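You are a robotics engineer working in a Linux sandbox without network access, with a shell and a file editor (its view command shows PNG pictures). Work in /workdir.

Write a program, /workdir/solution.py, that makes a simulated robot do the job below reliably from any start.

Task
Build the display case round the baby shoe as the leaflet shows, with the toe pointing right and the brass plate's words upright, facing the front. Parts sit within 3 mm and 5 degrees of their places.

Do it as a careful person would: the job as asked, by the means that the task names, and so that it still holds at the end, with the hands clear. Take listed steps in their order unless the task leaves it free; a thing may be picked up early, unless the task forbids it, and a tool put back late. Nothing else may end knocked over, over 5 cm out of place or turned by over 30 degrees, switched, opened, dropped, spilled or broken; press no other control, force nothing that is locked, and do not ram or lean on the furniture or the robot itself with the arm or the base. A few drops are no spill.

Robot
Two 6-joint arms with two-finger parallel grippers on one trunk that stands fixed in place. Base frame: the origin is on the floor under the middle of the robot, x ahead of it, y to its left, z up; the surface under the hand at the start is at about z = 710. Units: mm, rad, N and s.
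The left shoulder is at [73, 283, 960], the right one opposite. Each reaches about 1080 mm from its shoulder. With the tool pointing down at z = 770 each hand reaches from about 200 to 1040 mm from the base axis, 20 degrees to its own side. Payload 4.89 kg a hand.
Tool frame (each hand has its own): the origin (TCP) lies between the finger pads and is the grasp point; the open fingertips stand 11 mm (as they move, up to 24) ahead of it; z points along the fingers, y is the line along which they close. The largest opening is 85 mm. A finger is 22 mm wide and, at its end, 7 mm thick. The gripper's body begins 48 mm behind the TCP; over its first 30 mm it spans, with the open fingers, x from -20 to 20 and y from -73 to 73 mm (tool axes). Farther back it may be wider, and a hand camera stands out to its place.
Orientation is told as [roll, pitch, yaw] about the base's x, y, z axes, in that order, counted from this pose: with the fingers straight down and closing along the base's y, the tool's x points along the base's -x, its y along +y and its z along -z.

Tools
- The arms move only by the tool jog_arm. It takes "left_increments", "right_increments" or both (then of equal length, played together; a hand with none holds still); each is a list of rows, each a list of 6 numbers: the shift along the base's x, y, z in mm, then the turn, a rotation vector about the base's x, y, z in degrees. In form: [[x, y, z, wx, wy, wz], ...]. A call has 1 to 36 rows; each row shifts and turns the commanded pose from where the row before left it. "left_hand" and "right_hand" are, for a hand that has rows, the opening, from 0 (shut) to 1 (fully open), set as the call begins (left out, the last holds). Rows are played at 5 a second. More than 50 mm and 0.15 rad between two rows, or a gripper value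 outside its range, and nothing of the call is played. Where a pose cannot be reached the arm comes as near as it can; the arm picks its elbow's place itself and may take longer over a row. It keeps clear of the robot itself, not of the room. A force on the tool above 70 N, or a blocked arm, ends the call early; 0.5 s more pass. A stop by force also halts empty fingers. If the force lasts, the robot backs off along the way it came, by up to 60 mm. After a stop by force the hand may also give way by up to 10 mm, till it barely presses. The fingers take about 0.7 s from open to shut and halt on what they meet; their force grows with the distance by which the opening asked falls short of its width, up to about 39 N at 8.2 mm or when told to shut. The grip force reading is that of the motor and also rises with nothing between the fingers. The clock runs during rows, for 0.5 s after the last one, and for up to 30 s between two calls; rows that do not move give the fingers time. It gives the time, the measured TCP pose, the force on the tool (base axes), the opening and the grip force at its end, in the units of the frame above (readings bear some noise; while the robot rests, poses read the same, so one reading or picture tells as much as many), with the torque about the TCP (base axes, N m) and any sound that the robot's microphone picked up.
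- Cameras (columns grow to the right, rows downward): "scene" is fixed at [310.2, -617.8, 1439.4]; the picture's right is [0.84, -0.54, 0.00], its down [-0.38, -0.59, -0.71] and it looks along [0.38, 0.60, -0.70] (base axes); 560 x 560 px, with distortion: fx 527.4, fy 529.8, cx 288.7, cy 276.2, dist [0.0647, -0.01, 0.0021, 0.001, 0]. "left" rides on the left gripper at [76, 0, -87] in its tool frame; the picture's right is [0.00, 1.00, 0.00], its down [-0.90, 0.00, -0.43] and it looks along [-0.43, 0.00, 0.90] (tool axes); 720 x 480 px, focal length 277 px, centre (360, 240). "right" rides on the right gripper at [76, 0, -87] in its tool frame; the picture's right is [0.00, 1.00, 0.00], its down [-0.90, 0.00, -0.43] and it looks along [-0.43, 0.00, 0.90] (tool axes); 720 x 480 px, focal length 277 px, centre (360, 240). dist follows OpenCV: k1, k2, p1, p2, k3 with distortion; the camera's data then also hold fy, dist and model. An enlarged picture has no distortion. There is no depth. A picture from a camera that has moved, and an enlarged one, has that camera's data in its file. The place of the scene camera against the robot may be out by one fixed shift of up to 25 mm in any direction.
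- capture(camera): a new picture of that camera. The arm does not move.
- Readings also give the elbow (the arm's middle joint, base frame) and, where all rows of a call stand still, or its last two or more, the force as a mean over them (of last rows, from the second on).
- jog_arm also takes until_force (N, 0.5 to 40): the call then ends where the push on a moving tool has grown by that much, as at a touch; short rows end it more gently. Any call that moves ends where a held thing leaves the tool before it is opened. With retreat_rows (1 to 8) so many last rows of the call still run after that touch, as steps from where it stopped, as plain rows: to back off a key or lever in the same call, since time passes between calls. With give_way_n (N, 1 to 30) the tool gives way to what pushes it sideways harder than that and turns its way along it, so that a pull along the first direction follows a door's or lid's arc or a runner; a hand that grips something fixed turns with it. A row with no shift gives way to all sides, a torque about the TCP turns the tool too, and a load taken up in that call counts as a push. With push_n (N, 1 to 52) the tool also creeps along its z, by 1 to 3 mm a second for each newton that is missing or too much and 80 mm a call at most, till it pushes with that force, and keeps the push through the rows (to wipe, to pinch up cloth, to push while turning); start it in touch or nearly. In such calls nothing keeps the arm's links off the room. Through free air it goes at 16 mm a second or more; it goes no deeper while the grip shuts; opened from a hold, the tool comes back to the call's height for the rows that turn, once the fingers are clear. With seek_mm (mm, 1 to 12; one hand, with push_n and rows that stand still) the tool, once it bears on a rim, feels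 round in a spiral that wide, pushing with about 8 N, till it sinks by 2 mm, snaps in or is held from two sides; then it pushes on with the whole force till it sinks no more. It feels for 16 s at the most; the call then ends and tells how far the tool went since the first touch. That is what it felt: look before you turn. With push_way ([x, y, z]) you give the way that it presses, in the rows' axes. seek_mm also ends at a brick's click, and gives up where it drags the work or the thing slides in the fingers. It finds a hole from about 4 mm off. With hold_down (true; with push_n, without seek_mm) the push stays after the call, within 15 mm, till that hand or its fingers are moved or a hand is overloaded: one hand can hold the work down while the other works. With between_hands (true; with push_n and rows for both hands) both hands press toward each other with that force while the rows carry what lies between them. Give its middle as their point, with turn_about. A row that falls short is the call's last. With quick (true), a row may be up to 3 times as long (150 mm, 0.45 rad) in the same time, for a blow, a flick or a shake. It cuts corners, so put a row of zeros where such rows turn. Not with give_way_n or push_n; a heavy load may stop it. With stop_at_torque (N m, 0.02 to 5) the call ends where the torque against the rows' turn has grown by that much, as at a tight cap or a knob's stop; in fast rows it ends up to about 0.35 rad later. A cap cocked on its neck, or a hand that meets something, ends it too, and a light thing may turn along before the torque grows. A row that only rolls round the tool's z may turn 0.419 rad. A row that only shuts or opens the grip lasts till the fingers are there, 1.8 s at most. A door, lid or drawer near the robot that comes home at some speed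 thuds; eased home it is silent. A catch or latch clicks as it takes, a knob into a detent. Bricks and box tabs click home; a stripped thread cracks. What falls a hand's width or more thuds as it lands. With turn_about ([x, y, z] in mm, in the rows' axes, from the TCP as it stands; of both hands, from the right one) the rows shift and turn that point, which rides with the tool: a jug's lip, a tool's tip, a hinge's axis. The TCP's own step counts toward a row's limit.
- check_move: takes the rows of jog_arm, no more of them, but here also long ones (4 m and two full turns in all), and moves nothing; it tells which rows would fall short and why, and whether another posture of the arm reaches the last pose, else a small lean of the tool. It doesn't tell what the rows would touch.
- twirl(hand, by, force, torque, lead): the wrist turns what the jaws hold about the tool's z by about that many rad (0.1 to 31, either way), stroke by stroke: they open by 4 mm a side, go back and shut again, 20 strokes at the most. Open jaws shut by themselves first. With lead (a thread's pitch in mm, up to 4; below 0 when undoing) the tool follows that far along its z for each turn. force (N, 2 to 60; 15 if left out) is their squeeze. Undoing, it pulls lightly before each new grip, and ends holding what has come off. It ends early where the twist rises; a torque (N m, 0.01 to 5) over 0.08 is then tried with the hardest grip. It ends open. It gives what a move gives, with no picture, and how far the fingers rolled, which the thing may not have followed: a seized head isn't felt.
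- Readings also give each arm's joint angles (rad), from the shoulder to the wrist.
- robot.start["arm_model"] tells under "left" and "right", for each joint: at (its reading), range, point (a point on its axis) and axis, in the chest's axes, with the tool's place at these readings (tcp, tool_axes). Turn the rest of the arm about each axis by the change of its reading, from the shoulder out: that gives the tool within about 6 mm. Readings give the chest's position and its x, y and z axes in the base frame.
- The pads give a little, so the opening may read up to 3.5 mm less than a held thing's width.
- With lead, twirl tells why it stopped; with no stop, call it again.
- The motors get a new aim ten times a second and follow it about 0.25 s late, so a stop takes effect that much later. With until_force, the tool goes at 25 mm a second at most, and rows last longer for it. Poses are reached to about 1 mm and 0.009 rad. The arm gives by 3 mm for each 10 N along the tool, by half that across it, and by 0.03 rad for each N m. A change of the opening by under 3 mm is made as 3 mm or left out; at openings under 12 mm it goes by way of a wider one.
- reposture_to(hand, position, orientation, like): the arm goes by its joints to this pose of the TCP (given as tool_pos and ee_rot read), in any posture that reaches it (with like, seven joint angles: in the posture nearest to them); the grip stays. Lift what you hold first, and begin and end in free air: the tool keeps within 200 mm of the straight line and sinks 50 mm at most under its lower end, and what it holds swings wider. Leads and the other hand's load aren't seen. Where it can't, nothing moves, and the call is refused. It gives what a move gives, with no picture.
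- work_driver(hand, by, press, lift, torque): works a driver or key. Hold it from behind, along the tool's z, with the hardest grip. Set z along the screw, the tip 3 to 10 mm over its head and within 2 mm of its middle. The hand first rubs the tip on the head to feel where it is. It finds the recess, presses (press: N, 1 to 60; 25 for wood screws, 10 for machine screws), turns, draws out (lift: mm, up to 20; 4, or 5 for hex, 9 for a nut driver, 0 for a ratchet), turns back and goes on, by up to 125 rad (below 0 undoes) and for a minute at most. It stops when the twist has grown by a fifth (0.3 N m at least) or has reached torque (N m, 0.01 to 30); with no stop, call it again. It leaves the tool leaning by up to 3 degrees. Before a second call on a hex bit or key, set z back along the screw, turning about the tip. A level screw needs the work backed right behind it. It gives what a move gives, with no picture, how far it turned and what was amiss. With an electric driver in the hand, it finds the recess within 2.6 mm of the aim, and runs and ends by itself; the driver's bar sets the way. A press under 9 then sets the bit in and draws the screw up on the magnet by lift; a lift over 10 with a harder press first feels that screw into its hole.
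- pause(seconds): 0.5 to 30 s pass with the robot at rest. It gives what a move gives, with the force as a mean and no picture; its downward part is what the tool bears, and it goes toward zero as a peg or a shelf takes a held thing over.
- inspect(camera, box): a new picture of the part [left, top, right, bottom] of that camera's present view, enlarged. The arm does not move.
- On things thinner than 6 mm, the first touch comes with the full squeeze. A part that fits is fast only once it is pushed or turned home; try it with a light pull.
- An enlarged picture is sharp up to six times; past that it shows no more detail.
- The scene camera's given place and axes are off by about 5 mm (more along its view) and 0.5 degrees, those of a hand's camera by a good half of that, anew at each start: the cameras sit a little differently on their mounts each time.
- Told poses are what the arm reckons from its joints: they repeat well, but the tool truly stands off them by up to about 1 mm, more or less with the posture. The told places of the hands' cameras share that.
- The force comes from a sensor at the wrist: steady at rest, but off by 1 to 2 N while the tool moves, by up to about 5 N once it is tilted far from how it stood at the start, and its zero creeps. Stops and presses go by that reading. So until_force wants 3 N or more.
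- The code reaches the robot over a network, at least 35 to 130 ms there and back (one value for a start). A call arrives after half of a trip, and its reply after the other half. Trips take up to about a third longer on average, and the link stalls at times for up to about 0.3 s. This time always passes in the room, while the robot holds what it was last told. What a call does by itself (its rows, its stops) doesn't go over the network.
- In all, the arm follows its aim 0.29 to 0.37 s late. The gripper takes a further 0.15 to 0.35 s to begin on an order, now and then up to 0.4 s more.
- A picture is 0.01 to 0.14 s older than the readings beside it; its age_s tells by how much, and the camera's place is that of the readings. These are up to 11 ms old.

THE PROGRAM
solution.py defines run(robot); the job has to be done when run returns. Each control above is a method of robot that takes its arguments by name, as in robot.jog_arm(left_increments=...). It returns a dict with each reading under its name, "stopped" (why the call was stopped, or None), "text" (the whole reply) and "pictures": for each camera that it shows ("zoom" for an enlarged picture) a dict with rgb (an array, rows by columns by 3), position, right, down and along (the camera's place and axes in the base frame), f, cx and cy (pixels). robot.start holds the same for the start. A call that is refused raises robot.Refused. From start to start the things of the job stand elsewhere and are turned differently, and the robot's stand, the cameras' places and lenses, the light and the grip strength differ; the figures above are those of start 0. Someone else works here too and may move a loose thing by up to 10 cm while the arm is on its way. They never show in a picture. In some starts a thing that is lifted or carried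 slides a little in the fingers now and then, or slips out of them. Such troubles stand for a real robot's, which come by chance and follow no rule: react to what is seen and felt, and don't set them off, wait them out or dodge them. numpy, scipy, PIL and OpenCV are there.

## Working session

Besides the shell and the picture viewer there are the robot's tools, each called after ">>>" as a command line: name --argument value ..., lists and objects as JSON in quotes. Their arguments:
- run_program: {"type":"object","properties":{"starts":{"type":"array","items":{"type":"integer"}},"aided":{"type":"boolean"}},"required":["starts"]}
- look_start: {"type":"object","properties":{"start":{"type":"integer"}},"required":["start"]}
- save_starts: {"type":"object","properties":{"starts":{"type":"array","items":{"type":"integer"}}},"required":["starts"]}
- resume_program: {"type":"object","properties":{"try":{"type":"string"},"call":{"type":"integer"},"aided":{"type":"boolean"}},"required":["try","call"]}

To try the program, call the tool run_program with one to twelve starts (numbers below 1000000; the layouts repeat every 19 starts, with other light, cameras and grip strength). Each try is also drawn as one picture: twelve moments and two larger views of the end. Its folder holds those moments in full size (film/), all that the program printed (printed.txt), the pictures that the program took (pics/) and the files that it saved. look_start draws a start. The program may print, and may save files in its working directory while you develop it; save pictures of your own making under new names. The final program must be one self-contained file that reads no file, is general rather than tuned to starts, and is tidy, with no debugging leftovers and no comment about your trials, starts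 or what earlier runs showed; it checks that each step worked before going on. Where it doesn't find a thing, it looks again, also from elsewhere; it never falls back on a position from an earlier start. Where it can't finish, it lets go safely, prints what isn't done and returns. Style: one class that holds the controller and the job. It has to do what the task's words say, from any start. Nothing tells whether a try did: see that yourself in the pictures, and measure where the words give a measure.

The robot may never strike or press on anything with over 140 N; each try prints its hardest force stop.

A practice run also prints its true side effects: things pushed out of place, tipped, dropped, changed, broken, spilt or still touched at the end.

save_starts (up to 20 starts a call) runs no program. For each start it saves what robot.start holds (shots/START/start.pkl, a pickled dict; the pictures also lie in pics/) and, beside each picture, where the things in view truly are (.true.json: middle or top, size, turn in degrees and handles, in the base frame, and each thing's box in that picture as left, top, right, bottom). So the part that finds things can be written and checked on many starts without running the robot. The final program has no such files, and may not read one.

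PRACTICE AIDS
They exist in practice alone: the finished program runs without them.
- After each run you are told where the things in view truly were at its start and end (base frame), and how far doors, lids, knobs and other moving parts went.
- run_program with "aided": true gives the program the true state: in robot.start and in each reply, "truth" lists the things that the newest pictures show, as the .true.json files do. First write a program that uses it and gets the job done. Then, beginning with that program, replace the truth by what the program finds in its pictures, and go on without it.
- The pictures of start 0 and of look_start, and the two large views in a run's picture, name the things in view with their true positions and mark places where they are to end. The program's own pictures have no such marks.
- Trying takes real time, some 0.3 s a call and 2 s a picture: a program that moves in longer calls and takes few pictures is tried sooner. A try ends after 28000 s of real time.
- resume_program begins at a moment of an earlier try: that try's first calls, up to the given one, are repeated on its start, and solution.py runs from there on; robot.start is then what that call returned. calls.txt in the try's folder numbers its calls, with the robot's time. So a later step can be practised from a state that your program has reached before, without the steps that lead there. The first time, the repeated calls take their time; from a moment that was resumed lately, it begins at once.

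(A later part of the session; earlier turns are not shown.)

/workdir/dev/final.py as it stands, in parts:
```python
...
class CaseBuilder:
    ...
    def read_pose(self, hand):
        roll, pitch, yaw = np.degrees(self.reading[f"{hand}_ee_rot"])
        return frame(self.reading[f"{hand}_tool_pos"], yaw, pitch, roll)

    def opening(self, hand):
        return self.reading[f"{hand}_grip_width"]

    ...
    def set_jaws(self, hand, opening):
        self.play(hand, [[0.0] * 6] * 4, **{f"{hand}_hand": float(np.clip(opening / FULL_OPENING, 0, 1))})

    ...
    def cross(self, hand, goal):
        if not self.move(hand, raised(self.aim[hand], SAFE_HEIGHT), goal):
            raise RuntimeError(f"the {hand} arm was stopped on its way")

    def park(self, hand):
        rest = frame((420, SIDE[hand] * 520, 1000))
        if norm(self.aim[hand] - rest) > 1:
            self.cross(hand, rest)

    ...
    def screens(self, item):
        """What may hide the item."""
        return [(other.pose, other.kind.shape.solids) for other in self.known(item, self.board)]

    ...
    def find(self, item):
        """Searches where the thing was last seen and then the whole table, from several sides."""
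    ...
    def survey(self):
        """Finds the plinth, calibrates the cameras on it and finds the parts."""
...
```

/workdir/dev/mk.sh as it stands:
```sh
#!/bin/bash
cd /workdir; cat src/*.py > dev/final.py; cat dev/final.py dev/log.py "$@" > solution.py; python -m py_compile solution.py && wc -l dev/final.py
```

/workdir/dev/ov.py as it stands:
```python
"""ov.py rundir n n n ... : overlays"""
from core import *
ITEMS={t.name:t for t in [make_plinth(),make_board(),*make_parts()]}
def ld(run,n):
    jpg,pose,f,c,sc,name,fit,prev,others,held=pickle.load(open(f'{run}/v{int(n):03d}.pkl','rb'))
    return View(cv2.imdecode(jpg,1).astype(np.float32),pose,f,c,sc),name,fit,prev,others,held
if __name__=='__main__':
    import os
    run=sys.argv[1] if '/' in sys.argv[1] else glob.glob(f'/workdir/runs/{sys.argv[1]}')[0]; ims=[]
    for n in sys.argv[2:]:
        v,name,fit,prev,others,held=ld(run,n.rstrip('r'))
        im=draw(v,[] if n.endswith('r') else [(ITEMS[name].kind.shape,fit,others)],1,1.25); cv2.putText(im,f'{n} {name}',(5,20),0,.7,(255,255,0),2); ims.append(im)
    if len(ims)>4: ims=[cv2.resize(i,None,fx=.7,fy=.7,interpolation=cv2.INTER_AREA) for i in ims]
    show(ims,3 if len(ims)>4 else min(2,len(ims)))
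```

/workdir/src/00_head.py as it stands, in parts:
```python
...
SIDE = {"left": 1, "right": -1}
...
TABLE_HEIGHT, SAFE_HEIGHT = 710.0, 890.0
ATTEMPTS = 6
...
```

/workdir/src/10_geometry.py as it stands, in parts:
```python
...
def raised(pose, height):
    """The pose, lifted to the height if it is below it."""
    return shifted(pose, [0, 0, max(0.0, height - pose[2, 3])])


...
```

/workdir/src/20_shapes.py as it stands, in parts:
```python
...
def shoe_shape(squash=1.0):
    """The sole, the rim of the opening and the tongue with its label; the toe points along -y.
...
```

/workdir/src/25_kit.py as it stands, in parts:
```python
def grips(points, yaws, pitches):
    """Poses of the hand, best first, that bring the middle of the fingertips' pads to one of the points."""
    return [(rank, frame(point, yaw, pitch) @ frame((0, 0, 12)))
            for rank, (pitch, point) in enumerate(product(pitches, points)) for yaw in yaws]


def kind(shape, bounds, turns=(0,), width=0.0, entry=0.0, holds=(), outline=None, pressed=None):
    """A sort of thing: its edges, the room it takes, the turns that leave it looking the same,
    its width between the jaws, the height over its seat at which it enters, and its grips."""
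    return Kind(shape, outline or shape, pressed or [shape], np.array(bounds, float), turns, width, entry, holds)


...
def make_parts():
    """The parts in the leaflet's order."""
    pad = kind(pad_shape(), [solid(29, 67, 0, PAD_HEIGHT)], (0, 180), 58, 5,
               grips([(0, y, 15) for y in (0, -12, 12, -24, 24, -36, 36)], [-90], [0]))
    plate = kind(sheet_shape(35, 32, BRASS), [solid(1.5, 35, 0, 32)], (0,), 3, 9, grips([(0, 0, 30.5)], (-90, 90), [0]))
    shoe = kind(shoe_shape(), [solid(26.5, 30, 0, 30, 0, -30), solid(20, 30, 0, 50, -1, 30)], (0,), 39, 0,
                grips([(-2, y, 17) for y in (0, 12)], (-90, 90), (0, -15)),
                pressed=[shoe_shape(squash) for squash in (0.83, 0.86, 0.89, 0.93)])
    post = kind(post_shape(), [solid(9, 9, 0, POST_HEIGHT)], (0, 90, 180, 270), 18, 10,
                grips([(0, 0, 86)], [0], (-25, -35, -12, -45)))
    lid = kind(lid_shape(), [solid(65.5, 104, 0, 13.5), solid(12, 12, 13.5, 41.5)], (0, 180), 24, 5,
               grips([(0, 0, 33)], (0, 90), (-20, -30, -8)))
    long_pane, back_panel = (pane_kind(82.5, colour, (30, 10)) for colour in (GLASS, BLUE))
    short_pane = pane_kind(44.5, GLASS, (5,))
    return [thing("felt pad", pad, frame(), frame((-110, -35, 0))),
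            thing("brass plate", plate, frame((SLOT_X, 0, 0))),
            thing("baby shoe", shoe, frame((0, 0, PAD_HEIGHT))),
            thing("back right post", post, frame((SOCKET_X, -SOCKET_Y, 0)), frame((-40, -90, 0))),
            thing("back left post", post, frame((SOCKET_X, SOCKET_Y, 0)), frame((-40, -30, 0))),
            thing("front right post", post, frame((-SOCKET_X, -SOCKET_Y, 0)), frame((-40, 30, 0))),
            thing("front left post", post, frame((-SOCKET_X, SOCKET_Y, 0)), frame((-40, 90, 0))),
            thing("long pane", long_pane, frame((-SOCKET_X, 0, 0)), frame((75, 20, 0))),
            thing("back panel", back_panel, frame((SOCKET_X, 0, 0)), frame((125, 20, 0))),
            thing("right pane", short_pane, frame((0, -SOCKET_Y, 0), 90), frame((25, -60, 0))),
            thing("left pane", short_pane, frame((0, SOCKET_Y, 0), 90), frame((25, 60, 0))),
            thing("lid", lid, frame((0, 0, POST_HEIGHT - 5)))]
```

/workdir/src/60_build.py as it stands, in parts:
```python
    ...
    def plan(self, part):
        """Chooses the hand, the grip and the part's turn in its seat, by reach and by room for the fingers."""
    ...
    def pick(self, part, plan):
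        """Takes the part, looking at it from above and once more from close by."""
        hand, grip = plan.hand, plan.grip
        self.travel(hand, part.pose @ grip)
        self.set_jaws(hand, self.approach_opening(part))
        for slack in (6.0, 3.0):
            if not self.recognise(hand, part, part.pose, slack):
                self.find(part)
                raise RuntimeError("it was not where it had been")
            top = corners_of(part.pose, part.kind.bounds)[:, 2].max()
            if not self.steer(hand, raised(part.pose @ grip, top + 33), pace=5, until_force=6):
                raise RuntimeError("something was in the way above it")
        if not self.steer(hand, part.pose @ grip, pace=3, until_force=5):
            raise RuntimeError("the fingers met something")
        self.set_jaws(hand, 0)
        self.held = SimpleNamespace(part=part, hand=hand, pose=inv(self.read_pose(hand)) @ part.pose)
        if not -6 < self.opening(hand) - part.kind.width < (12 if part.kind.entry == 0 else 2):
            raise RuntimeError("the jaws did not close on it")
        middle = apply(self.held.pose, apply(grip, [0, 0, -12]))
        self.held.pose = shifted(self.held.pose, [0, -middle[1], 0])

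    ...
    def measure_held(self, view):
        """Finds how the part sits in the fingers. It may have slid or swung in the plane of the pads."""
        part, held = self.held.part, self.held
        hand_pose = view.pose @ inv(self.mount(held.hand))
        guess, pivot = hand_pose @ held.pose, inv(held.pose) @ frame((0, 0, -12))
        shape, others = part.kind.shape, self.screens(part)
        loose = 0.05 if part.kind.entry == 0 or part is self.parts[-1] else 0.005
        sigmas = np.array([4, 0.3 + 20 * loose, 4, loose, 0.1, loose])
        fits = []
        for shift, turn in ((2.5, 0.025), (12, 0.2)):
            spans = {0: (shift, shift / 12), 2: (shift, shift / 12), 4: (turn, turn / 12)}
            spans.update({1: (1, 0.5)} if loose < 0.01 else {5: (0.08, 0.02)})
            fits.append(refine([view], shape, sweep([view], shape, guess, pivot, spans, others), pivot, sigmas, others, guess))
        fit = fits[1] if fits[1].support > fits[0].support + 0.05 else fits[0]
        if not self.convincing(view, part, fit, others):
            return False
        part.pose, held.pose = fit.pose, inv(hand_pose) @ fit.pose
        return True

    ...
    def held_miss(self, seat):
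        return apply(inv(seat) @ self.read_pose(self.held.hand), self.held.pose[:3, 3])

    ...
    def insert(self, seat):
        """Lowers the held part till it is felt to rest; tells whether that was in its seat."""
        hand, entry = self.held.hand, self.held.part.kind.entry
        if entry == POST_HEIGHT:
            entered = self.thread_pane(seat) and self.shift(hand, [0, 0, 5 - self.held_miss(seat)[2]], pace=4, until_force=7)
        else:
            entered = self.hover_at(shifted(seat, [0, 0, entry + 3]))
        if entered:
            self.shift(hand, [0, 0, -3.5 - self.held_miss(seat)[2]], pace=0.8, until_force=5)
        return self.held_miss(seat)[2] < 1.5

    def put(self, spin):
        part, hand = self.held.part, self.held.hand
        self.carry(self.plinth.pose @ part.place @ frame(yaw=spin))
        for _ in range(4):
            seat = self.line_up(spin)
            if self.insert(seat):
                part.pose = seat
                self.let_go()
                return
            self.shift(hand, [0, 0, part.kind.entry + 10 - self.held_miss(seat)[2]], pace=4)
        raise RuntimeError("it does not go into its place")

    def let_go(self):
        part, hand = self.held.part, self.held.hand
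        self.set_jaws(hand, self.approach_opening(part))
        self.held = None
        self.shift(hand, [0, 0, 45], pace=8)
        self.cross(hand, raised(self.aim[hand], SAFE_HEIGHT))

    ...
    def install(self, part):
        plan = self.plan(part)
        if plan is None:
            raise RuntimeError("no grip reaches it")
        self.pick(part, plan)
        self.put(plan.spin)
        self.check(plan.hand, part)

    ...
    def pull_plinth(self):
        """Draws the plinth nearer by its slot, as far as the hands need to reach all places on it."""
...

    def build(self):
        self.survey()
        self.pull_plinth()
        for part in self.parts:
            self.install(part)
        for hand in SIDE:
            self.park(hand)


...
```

```bash
cd /workdir && python - <<'E'
import re
p='src/25_kit.py'; s=open(p).read()
s=s.replace("pressed or [shape]","pressed or shape").replace("""grips([(-2, y, 17) for y in (0, 12)], (-90, 90), (0, -15)),
                pressed=[shoe_shape(squash) for squash in (0.83, 0.86, 0.89, 0.93)])""","""grips([(-2, y, 18) for y in (0, 12)], (-90, 90), (0, -15)), pressed=shoe_shape(0.86))""")
open(p,'w').write(s)
p='src/60_build.py'; s=open(p).read()
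s=s.replace("shape, others = part.kind.shape, self.screens(part)\n        loose","shape, others = part.kind.pressed, self.screens(part)\n        loose")
s=s.replace("return self.held_miss(seat)[2] < 1.5","return self.held_miss(seat)[2] < (1.5 if entry else 4.0)")
open(p,'w').write(s)
E
dev/mk.sh
```

```text
1034 dev/final.py
```

>>> run_program --starts '[0]'

```text
start 0: the program ran to its end; ended at 82 s after 57 calls; force stops 0; side effects: none; picture: runs/012_start0/film.png
truly, at the start (base frame, mm): stone plinth middle [769.0, 0.0, 727.0], turned -89.0 degrees; felt pad middle [586.0, 251.0, 727.0], turned -89.0 degrees; baby shoe middle [595.0, -200.0, 743.0], turned 103.0 degrees; corner post middle [653.0, 377.0, 768.0], turned -89.0 degrees; corner post middle [654.0, 317.0, 768.0], turned -89.0 degrees; corner post middle [655.0, 257.0, 768.0], turned -89.0 degrees; corner post middle [656.0, 197.0, 768.0], turned -89.0 degrees; back panel middle [820.0, 310.0, 767.0], turned -89.0 degrees; long pane middle [770.0, 309.0, 767.0], turned -89.0 degrees; short pane middle [719.0, 348.0, 767.0], turned -89.0 degrees; short pane middle [721.0, 228.0, 767.0], turned -89.0 degrees; case lid middle [762.0, -261.0, 741.0], turned -80.0 degrees; brass plate middle [581.0, -363.0, 734.0], turned -80.0 degrees; pane board middle [695.0, 288.0, 722.0], turned -89.0 degrees; black tin lid middle [782.0, 477.0, 727.0], turned -100.0 degrees; black polish tin middle [782.0, 477.0, 719.0], turned -100.0 degrees
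truly, at the end (base frame, mm): stone plinth middle [769.0, 0.0, 727.0], turned -89.0 degrees; felt pad middle [601.0, 277.0, 727.0], turned -89.0 degrees; baby shoe middle [595.0, -200.0, 743.0], turned 103.0 degrees; corner post middle [653.0, 377.0, 768.0], turned -89.0 degrees; corner post middle [654.0, 317.0, 768.0], turned -89.0 degrees; corner post middle [655.0, 257.0, 768.0], turned -89.0 degrees; corner post middle [656.0, 197.0, 768.0], turned -89.0 degrees; back panel middle [820.0, 310.0, 767.0], turned -89.0 degrees; long pane middle [770.0, 309.0, 767.0], turned -89.0 degrees; short pane middle [719.0, 348.0, 767.0], turned -89.0 degrees; short pane middle [721.0, 228.0, 767.0], turned -89.0 degrees; case lid middle [762.0, -261.0, 741.0], turned -80.0 degrees; brass plate middle [581.0, -363.0, 734.0], turned -80.0 degrees; pane board middle [695.0, 288.0, 722.0], turned -89.0 degrees; black tin lid middle [782.0, 477.0, 727.0], turned -100.0 degrees; left desk drawer middle [636.0, 337.0, 615.0], slid to 0.0 (shut 0.0, open 260.0)
truly, parts that move: right desk drawer slides from 0 (shut) to 260 (open) mm: 0 at the start, 0 to 0 on the way, 0 at the end; left desk drawer slides from 0 (shut) to 260 (open) mm: 0 at the start, 0 to 0 on the way, 0 at the end
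^^^^^^^^^^^
  File "solution.py", line 843, in pick
    raise RuntimeError("it was not where it had been")
RuntimeError: it was not where it had been
```

```bash
cd /workdir && tail -32 runs/012_start0/log.txt | head -16 | cut -c1-200; python - <<'E'
p='src/60_build.py'; s=open(p).read()
s=s.replace("""self.held = SimpleNamespace(part=part, hand=hand, pose=inv(self.read_pose(hand)) @ part.pose)""",
"""self.held = SimpleNamespace(part=part, hand=hand, spin=plan.spin, origin=part.pose,
                                    pose=inv(self.read_pose(hand)) @ part.pose)""")
s=s.replace("""    def put(self, spin):
        part, hand = self.held.part, self.held.hand
""","""    def put(self):
        part, hand, spin = self.held.part, self.held.hand, self.held.spin
""")
s=s.replace("self.put(plan.spin)","self.put()")
s=s.replace("""    def build(self):
        self.survey()
        self.pull_plinth()
        for part in self.parts:
            self.install(part)
        for hand in SIDE:
            self.park(hand)
""","""    # ------------------------------------------------------------ the whole job

    def recover(self):
        \"\"\"Empties the hands and lifts them clear.\"\"\"
        if self.held is not None:
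            part, hand = self.held.part, self.held.hand
            self.set_jaws(hand, 0)
            if self.opening(hand) > 1.2:
                raise SystemError("still held")
            part.pose = self.read_pose(hand) @ self.held.pose
            self.let_go()
            self.find(part)
        for hand in SIDE:
            self.cross(hand, raised(self.aim[hand], SAFE_HEIGHT))

    def persist(self, step, *arguments):
        for attempt in range(ATTEMPTS):
            try:
                if attempt:
                    self.recover()
                return step(*arguments)
            except (RuntimeError, self.robot.Refused) as trouble:
                reason = trouble
        raise RuntimeError(reason)

    def build(self):
        self.persist(self.survey)
        self.persist(self.pull_plinth)
        for part in self.parts:
            self.persist(self.install, part)
        for hand in SIDE:
            self.park(hand)
""")
open(p,'w').write(s)
E
dev/mk.sh
```

```text
    c50 t=68 l d=[0. 0. 0.] at [587.6 226.0 890.6 | y-89.0 t0.3] F [-0.3, -0.2, 0.3] w 72.4 left_hand=0.85 
  #27 ok  felt pad s=0.99 n=126 p=0.82 [585.4 249.9 716.4 | y0.6 t0.2] [-0.53  0.21  1.93  0.08  0.01 -0.27]
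    c52 t=75 l d=[  -2.01   -0.05 -123.15] at [584.7 226.7 768.0 | y-89.5 t0.2] F [0.3, -0.1, 0.2] w 72.4 
  #28 BAD felt pad s=0.16 n=126 p=0.39 [583.7 248.2 716.4 | y0.8 t0.2] [-1.71 -1.76  0.08 -0.    0.    0.26]
> find felt pad c53
    c55 t=81 l d=[0. 0. 0.] at [585.5 251.1 1042.4 | y0.0 t0.3] F [-0.1, 0.3, 0.0] w 85.2 left_hand=1.00 
  #29 ok  felt pad s=0.94 n=180 p=0.85 [601.4 276.0 717.1 | y0.4 t0.2] [16.24 25.95  0.64  0.    0.02 -0.2 ]
! install: it was not where it had been
Traceback (most recent call last):
  File "solution.py", line 1101, in run
    try: _run(Count(robot))
         ~~~~^^^^^^^^^^^^^^
  File "solution.py", line 1034, in run
    CaseBuilder(robot).build()
    ~~~~~~~~~~~~~~~~~~~~~~~~^^
  File "solution.py", line 1028, in build
1060 dev/final.py
```

>>> run_program --starts '[0]'

```text
start 0: the program ran to its end; ended at 454 s after 251 calls; force stops 0; side effects: case front is still touched; picture: runs/013_start0/film.png
truly, at the start (base frame, mm): stone plinth middle [769.0, 0.0, 727.0], turned -89.0 degrees; felt pad middle [586.0, 251.0, 727.0], turned -89.0 degrees; baby shoe middle [595.0, -200.0, 743.0], turned 103.0 degrees; corner post middle [653.0, 377.0, 768.0], turned -89.0 degrees; corner post middle [654.0, 317.0, 768.0], turned -89.0 degrees; corner post middle [655.0, 257.0, 768.0], turned -89.0 degrees; corner post middle [656.0, 197.0, 768.0], turned -89.0 degrees; back panel middle [820.0, 310.0, 767.0], turned -89.0 degrees; long pane middle [770.0, 309.0, 767.0], turned -89.0 degrees; short pane middle [719.0, 348.0, 767.0], turned -89.0 degrees; short pane middle [721.0, 228.0, 767.0], turned -89.0 degrees; case lid middle [762.0, -261.0, 741.0], turned -80.0 degrees; brass plate middle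 [581.0, -363.0, 734.0], turned -80.0 degrees; pane board middle [695.0, 288.0, 722.0], turned -89.0 degrees; black tin lid middle [782.0, 477.0, 727.0], turned -100.0 degrees; black polish tin middle [782.0, 477.0, 719.0], turned -100.0 degrees
truly, at the end (base frame, mm): stone plinth middle [769.0, 0.0, 727.0], turned -89.0 degrees; felt pad middle [778.0, 0.0, 743.0], turned -89.0 degrees; baby shoe middle [778.0, 1.0, 777.0], turned -89.0 degrees; corner post middle [726.0, 88.0, 784.0], turned -89.0 degrees; corner post middle [728.0, -93.0, 784.0], turned -89.0 degrees; corner post middle [826.0, 89.0, 784.0], turned -89.0 degrees; corner post middle [828.0, -87.0, 784.0], turned -90.0 degrees; back panel middle [820.0, 310.0, 767.0], turned -89.0 degrees; long pane middle [728.0, -9.0, 876.0], turned -89.0 degrees; short pane middle [719.0, 348.0, 767.0], turned -89.0 degrees; short pane middle [721.0, 228.0, 767.0], turned -89.0 degrees; case lid middle [762.0, -261.0, 741.0], turned -80.0 degrees; brass plate middle [700.0, 0.0, 750.0], turned -89.0 degrees; sticker middle [940.0, 102.0, 710.0], turned -80.0 degrees; pane board middle [695.0, 288.0, 722.0], turned -89.0 degrees; display case leaflet middle [1003.0, -156.0, 843.0], turned -90.0 degrees
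truly, parts that move: right desk drawer slides from 0 (shut) to 260 (open) mm: 0 at the start, 0 to 0 on the way, 0 at the end; left desk drawer slides from 0 (shut) to 260 (open) mm: 0 at the start, 0 to 0 on the way, 0 at the end
y: r=f(self,*a,**k)
           ~^^^^^^^^^^^^^
  File "solution.py", line 1033, in recover
    raise SystemError("still held")
SystemError: still held
```

```bash
cd /workdir && sed -n '/install felt pad/,$p' runs/013_start0/log.txt | grep -v '^  File\|^    [a-z~^]*[a-z_.]*(' | grep -n '' | sed -n '1,14p' | cut -c1-170; echo ...; sed -n '/install baby shoe/,/^Traceback/p' runs/013_start0/log.txt | cut -c1-190
```

```text
1:> install felt pad c48
2:    c50 t=68 l d=[0. 0. 0.] at [587.3 225.7 890.3 | y-89.0 t0.3] F [-0.2, -0.1, 0.4] w 72.4 left_hand=0.85 
3:  #27 ok  felt pad s=1.00 n=126 p=0.83 [585.5 250.0 716.4 | y0.6 t0.2] [-0.56  0.29  2.05  0.07  0.01 -0.23]
4:    c52 t=75 l d=[  -1.67    0.29 -122.76] at [584.8 226.3 767.8 | y-89.8 t0.2] F [-0.3, -0.3, 0.2] w 72.4 
5:  #28 ok  felt pad s=0.98 n=126 p=0.80 [585.6 249.8 716.8 | y0.7 t0.2] [ 0.14 -0.18  0.31  0.06 -0.    0.1 ]
6:    c54 t=76 l d=[ 1.01 -0.52  0.12] at [585.8 225.8 767.8 | y-89.3 t0.2] F [-0.1, -0.1, 0.4] w 72.4 
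7:    c55 t=79 l d=[  0.01  -0.02 -24.06] at [585.9 225.6 743.9 | y-89.3 t0.2] F [-0.1, 0.0, 0.2] w 72.4 
8:    c56 t=82 l d=[0. 0. 0.] at [586.0 225.6 743.9 | y-89.3 t0.2] F [-0.2, -0.2, 0.7] w 58.0 left_hand=0.00 
9:> line_up c59
10:  #29 ok  felt pad s=0.97 n=118 p=0.80 [776.2 -1.5 751.0 | y0.8 t0.8] [-0.41  0.05  1.2  -0.86  0.04  0.1 ]
11:  #30 ok  plinth s=0.98 n=306 p=0.93 [776.7 -0.6 734.4 | y0.6 t0.0] [-0.12  0.07 -0.07 -0.03 -0.01  0.04]
12:> insert c61
13:    c62 t=94 l d=[ 0.33  0.44 -9.  ] at [777.5 -25.0 767.6 | y-89.8 t0.7] F [-0.1, 0.0, -0.3] w 58.0 
14:    c64 t=97 l d=[-0.48 -0.42 -3.87] at [777.0 -25.8 767.7 | y-89.8 t0.7] F [0.0, 0.1, -0.6] w 58.0 
...
> install baby shoe c100
    c102 t=177 r d=[0. 0. 0.] at [596.4 -198.5 890.2 | y-77.2 t0.4] F [0.7, 0.0, 0.0] w 65.3 right_hand=0.76 
  #39 ok  baby shoe s=0.94 n=109 p=0.86 [594.1 -199.4 718.1 | y-167.3 t0.1] [-0.33 -0.23 -0.6   0.02 -0.02  0.  ]
    c104 t=182 r d=[ -0.44  -0.42 -88.97] at [596.1 -198.3 801.5 | y-77.2 t0.4] F [-0.2, -0.3, 0.3] w 65.3 
  #40 ok  baby shoe s=0.94 n=96 p=0.90 [594.1 -198.1 719.5 | y-167.7 t0.1] [-0.35 -1.25  1.36 -0.01  0.01 -0.46]
    c106 t=184 r d=[-0.09  0.66  1.09] at [596.0 -198.2 802.7 | y-77.7 t0.3] F [0.2, -0.4, 0.1] w 65.3 
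    c107 t=189 r d=[  0.02   0.56 -53.2 ] at [595.8 -197.9 749.1 | y-77.7 t0.3] F [0.3, -0.3, 0.1] w 65.3 
    c108 t=192 r d=[0. 0. 0.] at [595.7 -197.7 749.5 | y-77.7 t0.3] F [0.8, -0.1, 2.7] w 36.4 right_hand=0.00 
> line_up c111
  #41 ok  baby shoe s=0.84 n=80 p=0.72 [777.8 0.4 760.0 | y0.4 t3.0] [ 0.77  0.17 -0.61 -1.55 -2.47 -0.13]
  #42 ok  plinth s=0.96 n=408 p=0.89 [776.5 -0.3 733.1 | y0.6 t0.0] [-0.   -0.28  0.02 -0.03 -0.02  0.03]
    c114 t=204 r d=[ 0.42 -1.86  1.36] at [775.7 -1.4 792.5 | y90.6 t3.2] F [0.5, -0.1, -0.6] w 36.4 
  #43 ok  baby shoe s=0.86 n=78 p=0.71 [775.5 0.2 761.8 | y1.1 t2.0] [-1.25  0.22  0.15  0.76  1.76  0.66]
  #44 ok  plinth s=0.98 n=420 p=0.91 [776.2 -0.3 733.3 | y0.5 t0.0] [-0.25 -0.05  0.14  0.02 -0.01 -0.03]
    c117 t=206 r d=[-0.34 -0.49 -0.15] at [774.9 -2.3 792.5 | y90.1 t1.3] F [0.4, -0.2, -0.7] w 36.4 
  #45 ok  baby shoe s=0.88 n=78 p=0.67 [775.6 -0.2 761.2 | y0.4 t0.4] [-0.3   0.59 -0.2   0.37  0.44 -0.04]
  #46 ok  plinth s=0.98 n=414 p=0.92 [776.4 0.2 733.2 | y0.6 t0.0] [ 0.14  0.48 -0.09 -0.   -0.01  0.01]
> insert c119
    c120 t=208 r d=[ 0.78  0.5  -6.91] at [776.1 -1.8 785.4 | y90.1 t1.4] F [0.1, -0.6, -0.4] w 36.4 
    c121 t=211 r d=[ 0.    0.   -6.31] at [776.1 -1.8 783.5 | y90.1 t1.3] F [0.2, -0.4, 1.2] w 36.4 STOP row 8 (right hand): touch; the commanded pose now lies on the row's line, as far alon
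< insert True [ 0.45 -0.01  0.91]
    c122 t=213 r d=[0. 0. 0.] at [776.1 -1.8 783.5 | y90.1 t1.3] F [0.2, -0.5, 0.0] w 64.8 right_hand=0.76 
> check right baby shoe c124
    c125 t=219 r d=[0. 0. 0.] at [775.8 -1.7 890.1 | y90.1 t1.3] F [0.4, -0.2, -0.4] w 84.8 right_hand=1.00 
  #47 ok  plinth s=0.98 n=710 p=0.96 [776.3 -0.0 733.4 | y0.6 t0.1] [-0.02 -0.17  0.26  0.06  0.01  0.01]
  #48 ok  baby shoe s=0.97 n=103 p=0.86 [776.6 0.4 752.0 | y0.2 t0.1] [ 0.23  0.3   0.79  0.03 -0.03 -0.35]
< check baby shoe [ 0.25  0.49  0.53 -0.03 -0.04 -0.36]
> install back right post c127
    c130 t=230 l d=[0. 0. 0.] at [651.9 195.8 890.6 | y0.4 t24.5] F [-0.4, 0.7, -0.5] w 32.0 left_hand=0.38 
  #49 ok  back right post s=0.95 n=224 p=0.80 [656.7 196.2 718.0 | y1.0 t0.2] [-0.26  0.29  0.68  0.05 -0.01  0.13]
    c132 t=233 l d=[ -0.5    0.24 -39.54] at [651.6 196.1 851.1 | y1.2 t25.2] F [-0.2, 0.8, -0.5] w 32.0 
  #50 ok  back right post s=0.95 n=220 p=0.66 [657.0 196.1 717.9 | y1.0 t0.2] [ 0.26 -0.09 -0.14 -0.01 -0.   -0.01]
    c134 t=235 l d=[ 0.05 -0.14 -0.18] at [651.6 196.2 851.2 | y1.2 t25.2] F [0.0, 0.6, -0.6] w 32.0 
    c135 t=238 l d=[  0.05  -0.24 -36.45] at [651.4 195.7 814.7 | y1.2 t25.2] F [0.1, 0.4, -0.1] w 32.0 
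    c136 t=240 l d=[0. 0. 0.] at [651.4 195.7 814.8 | y1.3 t25.2] F [0.3, 0.9, -0.2] w 18.0 left_hand=0.00 
> line_up c139
  #51 ok  back right post s=0.96 n=182 p=0.46 [826.8 -86.9 754.2 | y0.3 t0.5] [ 0.2  -0.13  0.1   0.08  0.02  0.09]
  #52 ok  plinth s=0.88 n=280 p=0.84 [777.1 -0.6 734.5 | y0.5 t0.0] [ 0.77 -0.62  1.04 -0.07 -0.01 -0.04]
> insert c141
    c142 t=252 l d=[ 0.41 -1.51 -6.89] at [822.3 -88.2 844.4 | y0.7 t25.0] F [-0.4, 0.9, -0.5] w 18.0 
    c144 t=256 l d=[ 0.03  0.65 -3.98] at [822.4 -88.2 844.4 | y0.7 t25.0] F [-0.5, 0.7, -0.4] w 18.0 
    c146 t=258 l d=[ 0.13  0.75 -3.98] at [822.5 -86.9 844.0 | y0.7 t25.0] F [-0.2, 0.7, -0.7] w 18.0 
    c148 t=266 l d=[  0.     0.   -20.38] at [823.0 -87.1 831.0 | y0.7 t25.1] F [0.1, 0.7, 0.3] w 18.0 STOP row 27 (left hand): touch; the commanded pose now lies on the row's line, as far a
< insert True [ 0.56  0.45 -0.21]
    c149 t=268 l d=[0. 0. 0.] at [823.0 -87.0 831.0 | y0.7 t25.1] F [-0.2, 0.5, -0.7] w 32.0 left_hand=0.38 
> check left back right post c151
    c152 t=274 l d=[0. 0. 0.] at [823.2 -87.0 889.9 | y0.7 t25.1] F [0.2, 0.8, -0.4] w 84.8 left_hand=1.00 
  #53 ok  plinth s=0.97 n=209 p=0.91 [777.2 -0.4 734.6 | y0.6 t0.0] [ 0.04  0.21  0.15  0.01 -0.01  0.03]
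  #54 ok  back right post s=0.96 n=200 p=0.94 [828.0 -87.7 734.2 | y0.4 t0.1] [ 0.06  0.43 -0.24 -0.07  0.02 -0.1 ]
< check back right post [-0.04  0.2  -0.37 -0.09  0.02 -0.13]
> install back left post c154
    c156 t=280 l d=[0. 0. 0.] at [651.2 255.7 890.1 | y0.8 t25.3] F [0.2, 0.1, -0.5] w 31.6 left_hand=0.38 
  #55 ok  back left post s=0.96 n=224 p=0.66 [656.1 256.1 717.9 | y1.0 t0.2] [ 0.02 -0.12  0.32 -0.05 -0.03  0.16]
    c158 t=283 l d=[ -0.55   0.26 -39.14] at [650.3 255.9 850.8 | y0.9 t25.3] F [-0.2, 0.8, -0.5] w 31.6 
  #56 ok  back left post s=0.97 n=220 p=0.49 [656.3 256.1 718.0 | y0.9 t0.2] [ 0.21 -0.01  0.09 -0.03 -0.02 -0.04]
    c160 t=285 l d=[0.52 0.1  0.25] at [650.3 255.9 850.9 | y0.9 t25.3] F [0.2, 0.6, -0.3] w 31.6 
    c161 t=289 l d=[  0.52   0.1  -36.04] at [650.5 256.4 814.9 | y0.8 t25.3] F [0.2, 0.5, 0.0] w 31.6 
    c162 t=291 l d=[0. 0. 0.] at [650.5 256.5 814.9 | y0.8 t25.3] F [0.0, 0.5, -0.3] w 18.0 left_hand=0.00 
> line_up c165
  #57 ok  back left post s=0.96 n=182 p=0.63 [825.8 88.0 754.3 | y0.7 t0.2] [-0.41  0.07  0.28 -0.08  0.15  0.07]
  #58 ok  plinth s=0.96 n=224 p=0.78 [776.7 -0.4 734.5 | y0.5 t0.1] [-0.46  0.04 -0.17  0.07 -0.03 -0.01]
> insert c167
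    c168 t=302 l d=[-0.08  0.45 -6.69] at [820.8 87.7 844.2 | y0.4 t25.0] F [0.3, 0.1, -0.7] w 18.0 
    c170 t=306 l d=[-0.08  0.35 -4.09] at [820.8 89.1 844.5 | y0.4 t25.0] F [-0.2, 0.1, -0.7] w 18.0 
    c172 t=308 l d=[ 0.32 -0.85 -4.39] at [821.1 87.9 843.7 | y0.4 t25.0] F [0.2, 0.7, -0.9] w 18.0 
    c174 t=316 l d=[  0.     0.   -20.19] at [821.4 87.9 830.9 | y0.4 t25.1] F [0.2, 0.8, 0.4] w 18.0 STOP row 26 (left hand): touch; the commanded pose now lies on the row's line, as far al
< insert True [ 0.77 -0.25 -0.31]
    c175 t=318 l d=[0. 0. 0.] at [821.4 87.9 830.9 | y0.4 t25.1] F [-0.2, 1.0, -0.4] w 32.0 left_hand=0.38 
> check left back left post c177
    c178 t=324 l d=[0. 0. 0.] at [820.9 87.8 889.7 | y0.4 t25.1] F [0.0, 0.9, -1.0] w 85.2 left_hand=1.00 
  #59 ok  plinth s=0.96 n=160 p=0.94 [776.7 -0.5 734.4 | y0.6 t0.1] [-0.02 -0.11 -0.03 -0.02 -0.01  0.06]
  #60 ok  back left post s=0.94 n=200 p=0.94 [825.6 87.9 734.3 | y0.6 t0.0] [-0.29 -0.2  -0.29 -0.09 -0.03  0.02]
< check back left post [-0.18 -0.14 -0.23 -0.06 -0.01 -0.04]
> install front right post c180
    c182 t=330 l d=[0. 0. 0.] at [649.0 315.5 890.1 | y0.9 t25.2] F [-0.2, 0.6, -1.1] w 31.6 left_hand=0.38 
  #61 ok  front right post s=0.98 n=224 p=0.64 [655.0 316.2 718.0 | y1.0 t0.2] [-0.1  -0.04  0.18 -0.02 -0.06  0.34]
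    c184 t=333 l d=[  0.55   0.56 -39.11] at [649.7 316.7 850.7 | y0.9 t25.2] F [0.2, 0.5, -0.5] w 31.6 
  #62 ok  front right post s=0.97 n=220 p=0.44 [655.1 316.1 718.2 | y0.9 t0.3] [ 0.09 -0.15  0.24 -0.   -0.06 -0.18]
    c186 t=334 l d=[-0.17 -0.77  0.54] at [649.2 315.8 850.9 | y0.9 t25.2] F [0.1, 0.9, -0.6] w 31.6 
    c187 t=338 l d=[  0.33   0.13 -35.86] at [650.0 315.7 815.0 | y0.9 t25.2] F [0.1, 1.1, -0.5] w 31.6 
    c188 t=340 l d=[0. 0. 0.] at [650.0 315.7 815.0 | y0.9 t25.2] F [0.3, 0.6, -0.6] w 18.0 left_hand=0.00 
> line_up c191
  #63 ok  front right post s=0.96 n=182 p=0.39 [727.6 -87.8 753.7 | y0.9 t0.3] [ 0.16  0.4  -0.24  0.26  0.18  0.02]
  #64 ok  plinth s=0.98 n=500 p=0.88 [777.1 -0.4 734.4 | y0.5 t0.1] [ 0.37  0.11 -0.07 -0.01 -0.03 -0.06]
> insert c193
    c194 t=352 l d=[ 0.23 -0.83 -6.59] at [722.7 -89.7 843.9 | y0.9 t25.2] F [-0.2, 0.7, -0.5] w 18.0 
    c196 t=355 l d=[-0.17  0.37 -3.79] at [722.8 -89.6 844.2 | y0.9 t25.2] F [0.1, 0.5, -0.6] w 18.0 
    c198 t=358 l d=[-0.17  0.47 -4.09] at [722.4 -88.5 844.4 | y0.9 t25.2] F [-0.1, 0.8, -1.2] w 18.0 
    c200 t=365 l d=[  0.     0.   -20.69] at [722.8 -88.7 831.0 | y0.9 t25.2] F [0.1, 0.6, 0.2] w 18.0 STOP row 27 (left hand): touch; the commanded pose now lies on the row's line, as far a
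< insert True [ 0.17  0.43 -0.11]
    c201 t=367 l d=[0. 0. 0.] at [722.8 -88.6 831.0 | y0.9 t25.2] F [0.5, 0.6, -0.8] w 32.0 left_hand=0.38 
> check left front right post c203
    c204 t=373 l d=[0. 0. 0.] at [723.0 -88.8 890.1 | y0.9 t25.2] F [-0.2, 0.7, -1.3] w 85.2 left_hand=1.00 
  #65 ok  plinth s=0.96 n=542 p=0.89 [776.9 -0.6 734.4 | y0.6 t0.1] [-0.15 -0.17  0.03  0.03  0.04  0.01]
  #66 ok  front right post s=0.95 n=196 p=0.72 [727.6 -88.8 734.3 | y0.9 t0.1] [-0.3   0.09  0.09 -0.04 -0.01  0.37]
< check front right post [-0.17  0.27  0.07 -0.06 -0.05  0.36]
> install front left post c206
    c208 t=380 l d=[0. 0. 0.] at [649.7 376.9 890.1 | y0.7 t25.1] F [-0.1, 0.3, -0.8] w 31.6 left_hand=0.38 
  #67 ok  front left post s=0.97 n=224 p=0.57 [654.3 376.1 717.8 | y1.0 t0.2] [-0.07 -0.46  0.62 -0.03 -0.07  0.28]
    c210 t=383 l d=[ -0.78  -0.98 -39.24] at [649.1 376.1 850.7 | y0.7 t25.0] F [0.2, 1.1, -0.2] w 31.6 
  #68 ok  front left post s=0.97 n=220 p=0.43 [654.1 376.1 718.0 | y1.1 t0.2] [-0.19 -0.04  0.21 -0.01 -0.07  0.04]
    c212 t=385 l d=[-0.48 -0.21  0.37] at [648.8 375.3 850.9 | y0.7 t25.1] F [0.2, 0.9, -0.3] w 31.6 
    c213 t=388 l d=[ -0.18   0.59 -36.01] at [648.5 375.9 814.8 | y0.7 t25.0] F [-0.3, 1.2, -0.3] w 31.6 
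    c214 t=390 l d=[0. 0. 0.] at [648.5 375.9 814.9 | y0.7 t25.0] F [-0.4, 0.6, -0.4] w 18.0 left_hand=0.00 
> line_up c217
  #69 ok  front left post s=0.99 n=181 p=0.50 [727.5 87.4 754.1 | y0.7 t0.4] [0.09 0.19 0.09 0.22 0.29 0.07]
  #70 ok  plinth s=0.93 n=525 p=0.96 [776.9 -0.5 734.5 | y0.5 t0.1] [ 0.02  0.08  0.12 -0.05 -0.01 -0.02]
> insert c219
    c220 t=402 l d=[-1.56 -0.38 -6.56] at [720.4 86.5 844.4 | y0.3 t24.9] F [-0.4, 0.3, -0.2] w 18.0 
    c221 t=408 l d=[  0.     0.   -16.56] at [720.2 86.3 831.2 | y0.2 t25.0] F [-0.1, 0.8, -0.3] w 18.0 STOP row 22 (left hand): touch; the commanded pose now lies on the row's line, as far 
< insert True [ 0.05  0.14 -0.12]
    c222 t=410 l d=[0. 0. 0.] at [720.2 86.3 831.2 | y0.2 t25.0] F [-0.5, 0.6, -0.6] w 32.0 left_hand=0.38 
> check left front left post c224
    c225 t=416 l d=[0. 0. 0.] at [720.4 86.3 889.9 | y0.2 t25.0] F [-0.5, 0.6, -0.9] w 85.2 left_hand=1.00 
  #71 ok  plinth s=0.94 n=526 p=0.96 [776.9 -0.9 734.4 | y0.5 t0.0] [-0.07 -0.39 -0.07 -0.07  0.01 -0.06]
  #72 ok  front left post s=0.95 n=196 p=0.80 [725.8 86.8 734.5 | y0.5 t0.1] [-0.29 -0.27 -0.06  0.09 -0.03 -0.06]
< check front left post [-0.3   0.07  0.12  0.17 -0.03 -0.01]
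> install long pane c227
    c229 t=423 l d=[0. 0. 0.] at [770.4 343.0 889.8 | y-89.3 t25.1] F [0.4, 0.0, 0.9] w 17.7 left_hand=0.20 
  #73 ok  long pane s=0.72 n=368 p=0.98 [770.3 308.6 719.4 | y1.1 t0.5] [-0.84  0.43  2.24  0.02 -0.16  0.31]
    c231 t=426 l d=[ -1.47   0.88 -38.19] at [769.6 343.7 851.8 | y-89.0 t25.4] F [0.7, -0.1, 1.4] w 17.7 
  #74 ok  long pane s=0.78 n=368 p=0.95 [769.8 309.2 720.0 | y0.9 t0.3] [-0.47  0.56  0.58 -0.07  0.21 -0.12]
    c233 t=427 l d=[-0.73  0.86  0.47] at [769.0 344.2 851.7 | y-89.0 t25.4] F [0.7, 0.5, 1.4] w 17.7 
    c234 t=431 l d=[ -0.13   0.36 -34.93] at [768.4 344.5 817.2 | y-89.0 t25.4] F [0.5, 0.2, 1.1] w 17.7 
    c235 t=433 l d=[0. 0. 0.] at [768.2 344.4 817.2 | y-89.2 t25.0] F [0.3, 0.4, 1.2] w 2.7 left_hand=0.00 
> line_up c238
  #75 ok  long pane s=0.73 n=223 p=0.45 [727.1 0.2 855.9 | y0.6 t3.6] [ 0.11  2.94 11.77 -3.36 -0.61 -0.  ]
  #76 ok  plinth s=0.91 n=510 p=0.86 [776.9 -0.4 734.6 | y0.6 t0.0] [0.06 0.45 0.19 0.02 0.03 0.1 ]
    c241 t=444 l d=[ 0.69 -6.09 -9.31] at [727.9 27.0 935.1 | y-89.2 t22.3] F [0.2, 0.9, 5.2] w 2.7 
  #77 ok  long pane s=0.79 n=209 p=0.47 [727.8 -2.8 854.1 | y0.4 t3.7] [ 0.15 -1.22  5.84 -2.8  -0.12 -0.08]
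  #78 ok  plinth s=0.91 n=515 p=0.88 [776.8 -0.6 734.7 | y0.6 t0.0] [-0.1  -0.17  0.06 -0.01  0.   -0.  ]
    c244 t=447 l d=[-0.46 -3.35 -7.49] at [728.0 23.2 927.4 | y-89.2 t18.3] F [0.5, 0.5, 5.4] w 2.7 
  #79 ok  long pane s=0.76 n=206 p=0.60 [727.6 -5.9 848.2 | y0.8 t3.8] [ 0.11 -5.01  3.88 -4.12  0.    0.34]
  #80 ok  plinth s=0.91 n=567 p=0.88 [777.0 -0.6 734.6 | y0.6 t0.1] [ 0.17 -0.03 -0.06 -0.03  0.03 -0.01]
    c247 t=450 l d=[-0.5  -0.1  -2.03] at [727.5 23.1 925.2 | y-89.2 t14.9] F [0.7, 0.6, 4.9] w 2.7 
  #81 ok  long pane s=0.76 n=196 p=0.50 [726.9 -7.6 849.6 | y0.6 t3.5] [-0.34 -6.25  4.9  -3.16  0.04 -0.05]
  #82 ok  plinth s=0.93 n=576 p=0.88 [776.8 -0.5 734.7 | y0.5 t0.1] [-0.19  0.1   0.09 -0.06  0.02 -0.02]
    c250 t=452 l d=[-0.15  2.38 -2.89] at [727.1 25.6 922.4 | y-88.9 t11.3] F [0.3, 0.5, 4.3] w 2.7 
! line_up: it does not come to rest in the fingers
! install: it does not come to rest in the fingers
> recover c250
    c251 t=454 l d=[0. 0. 0.] at [727.0 25.6 922.4 | y-88.9 t11.3] F [0.4, 0.4, 4.1] w 2.7 left_hand=0.00 
Traceback (most recent call last):
```

View /workdir/runs/013_start0/film.png

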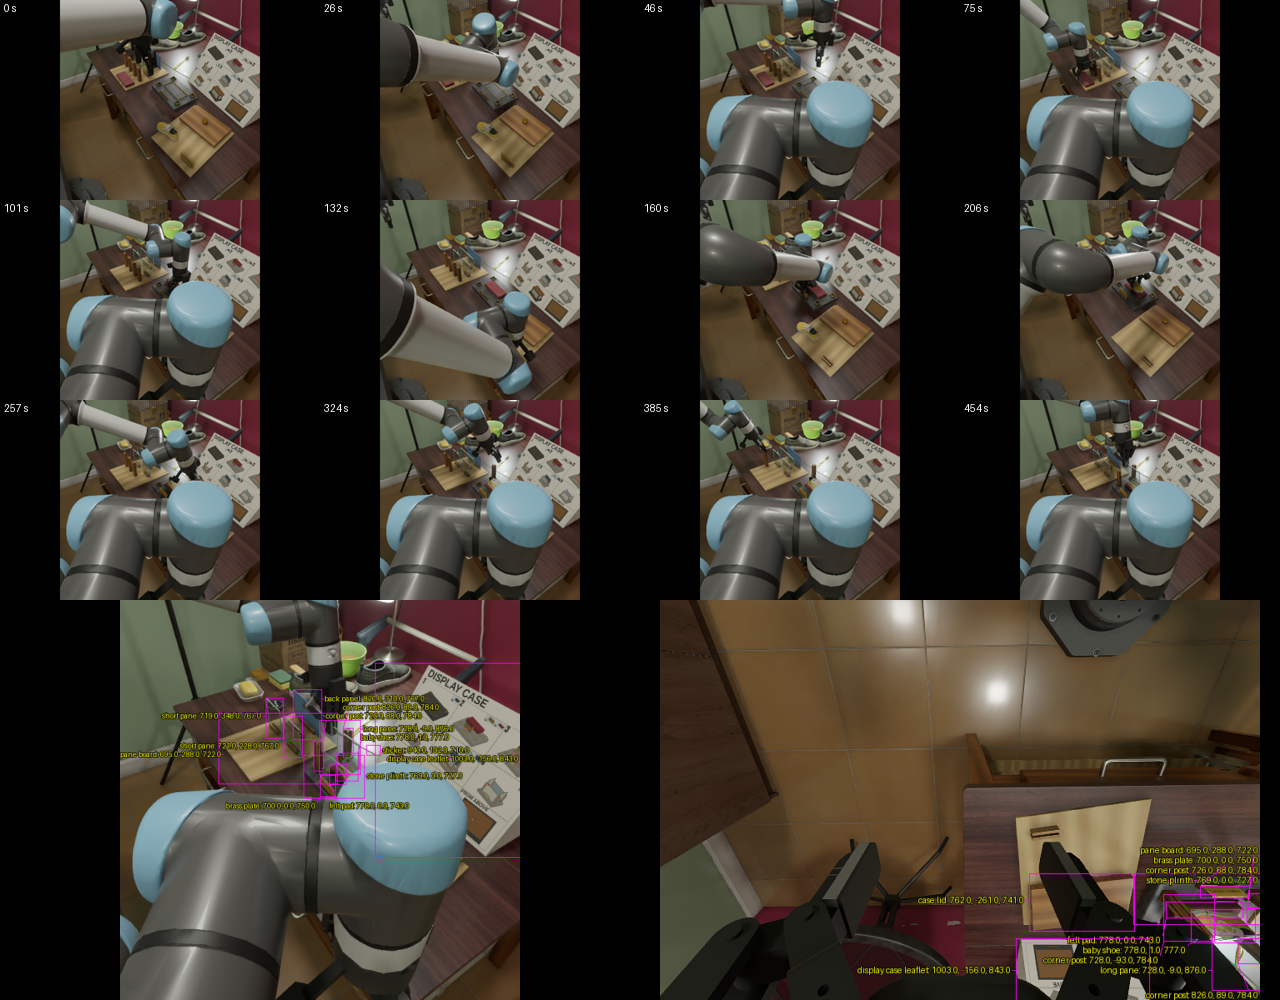

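```bash
cd /workdir/dev && python ov.py 013_start0 74 75r 75 77r
```

```text
(no output)
```

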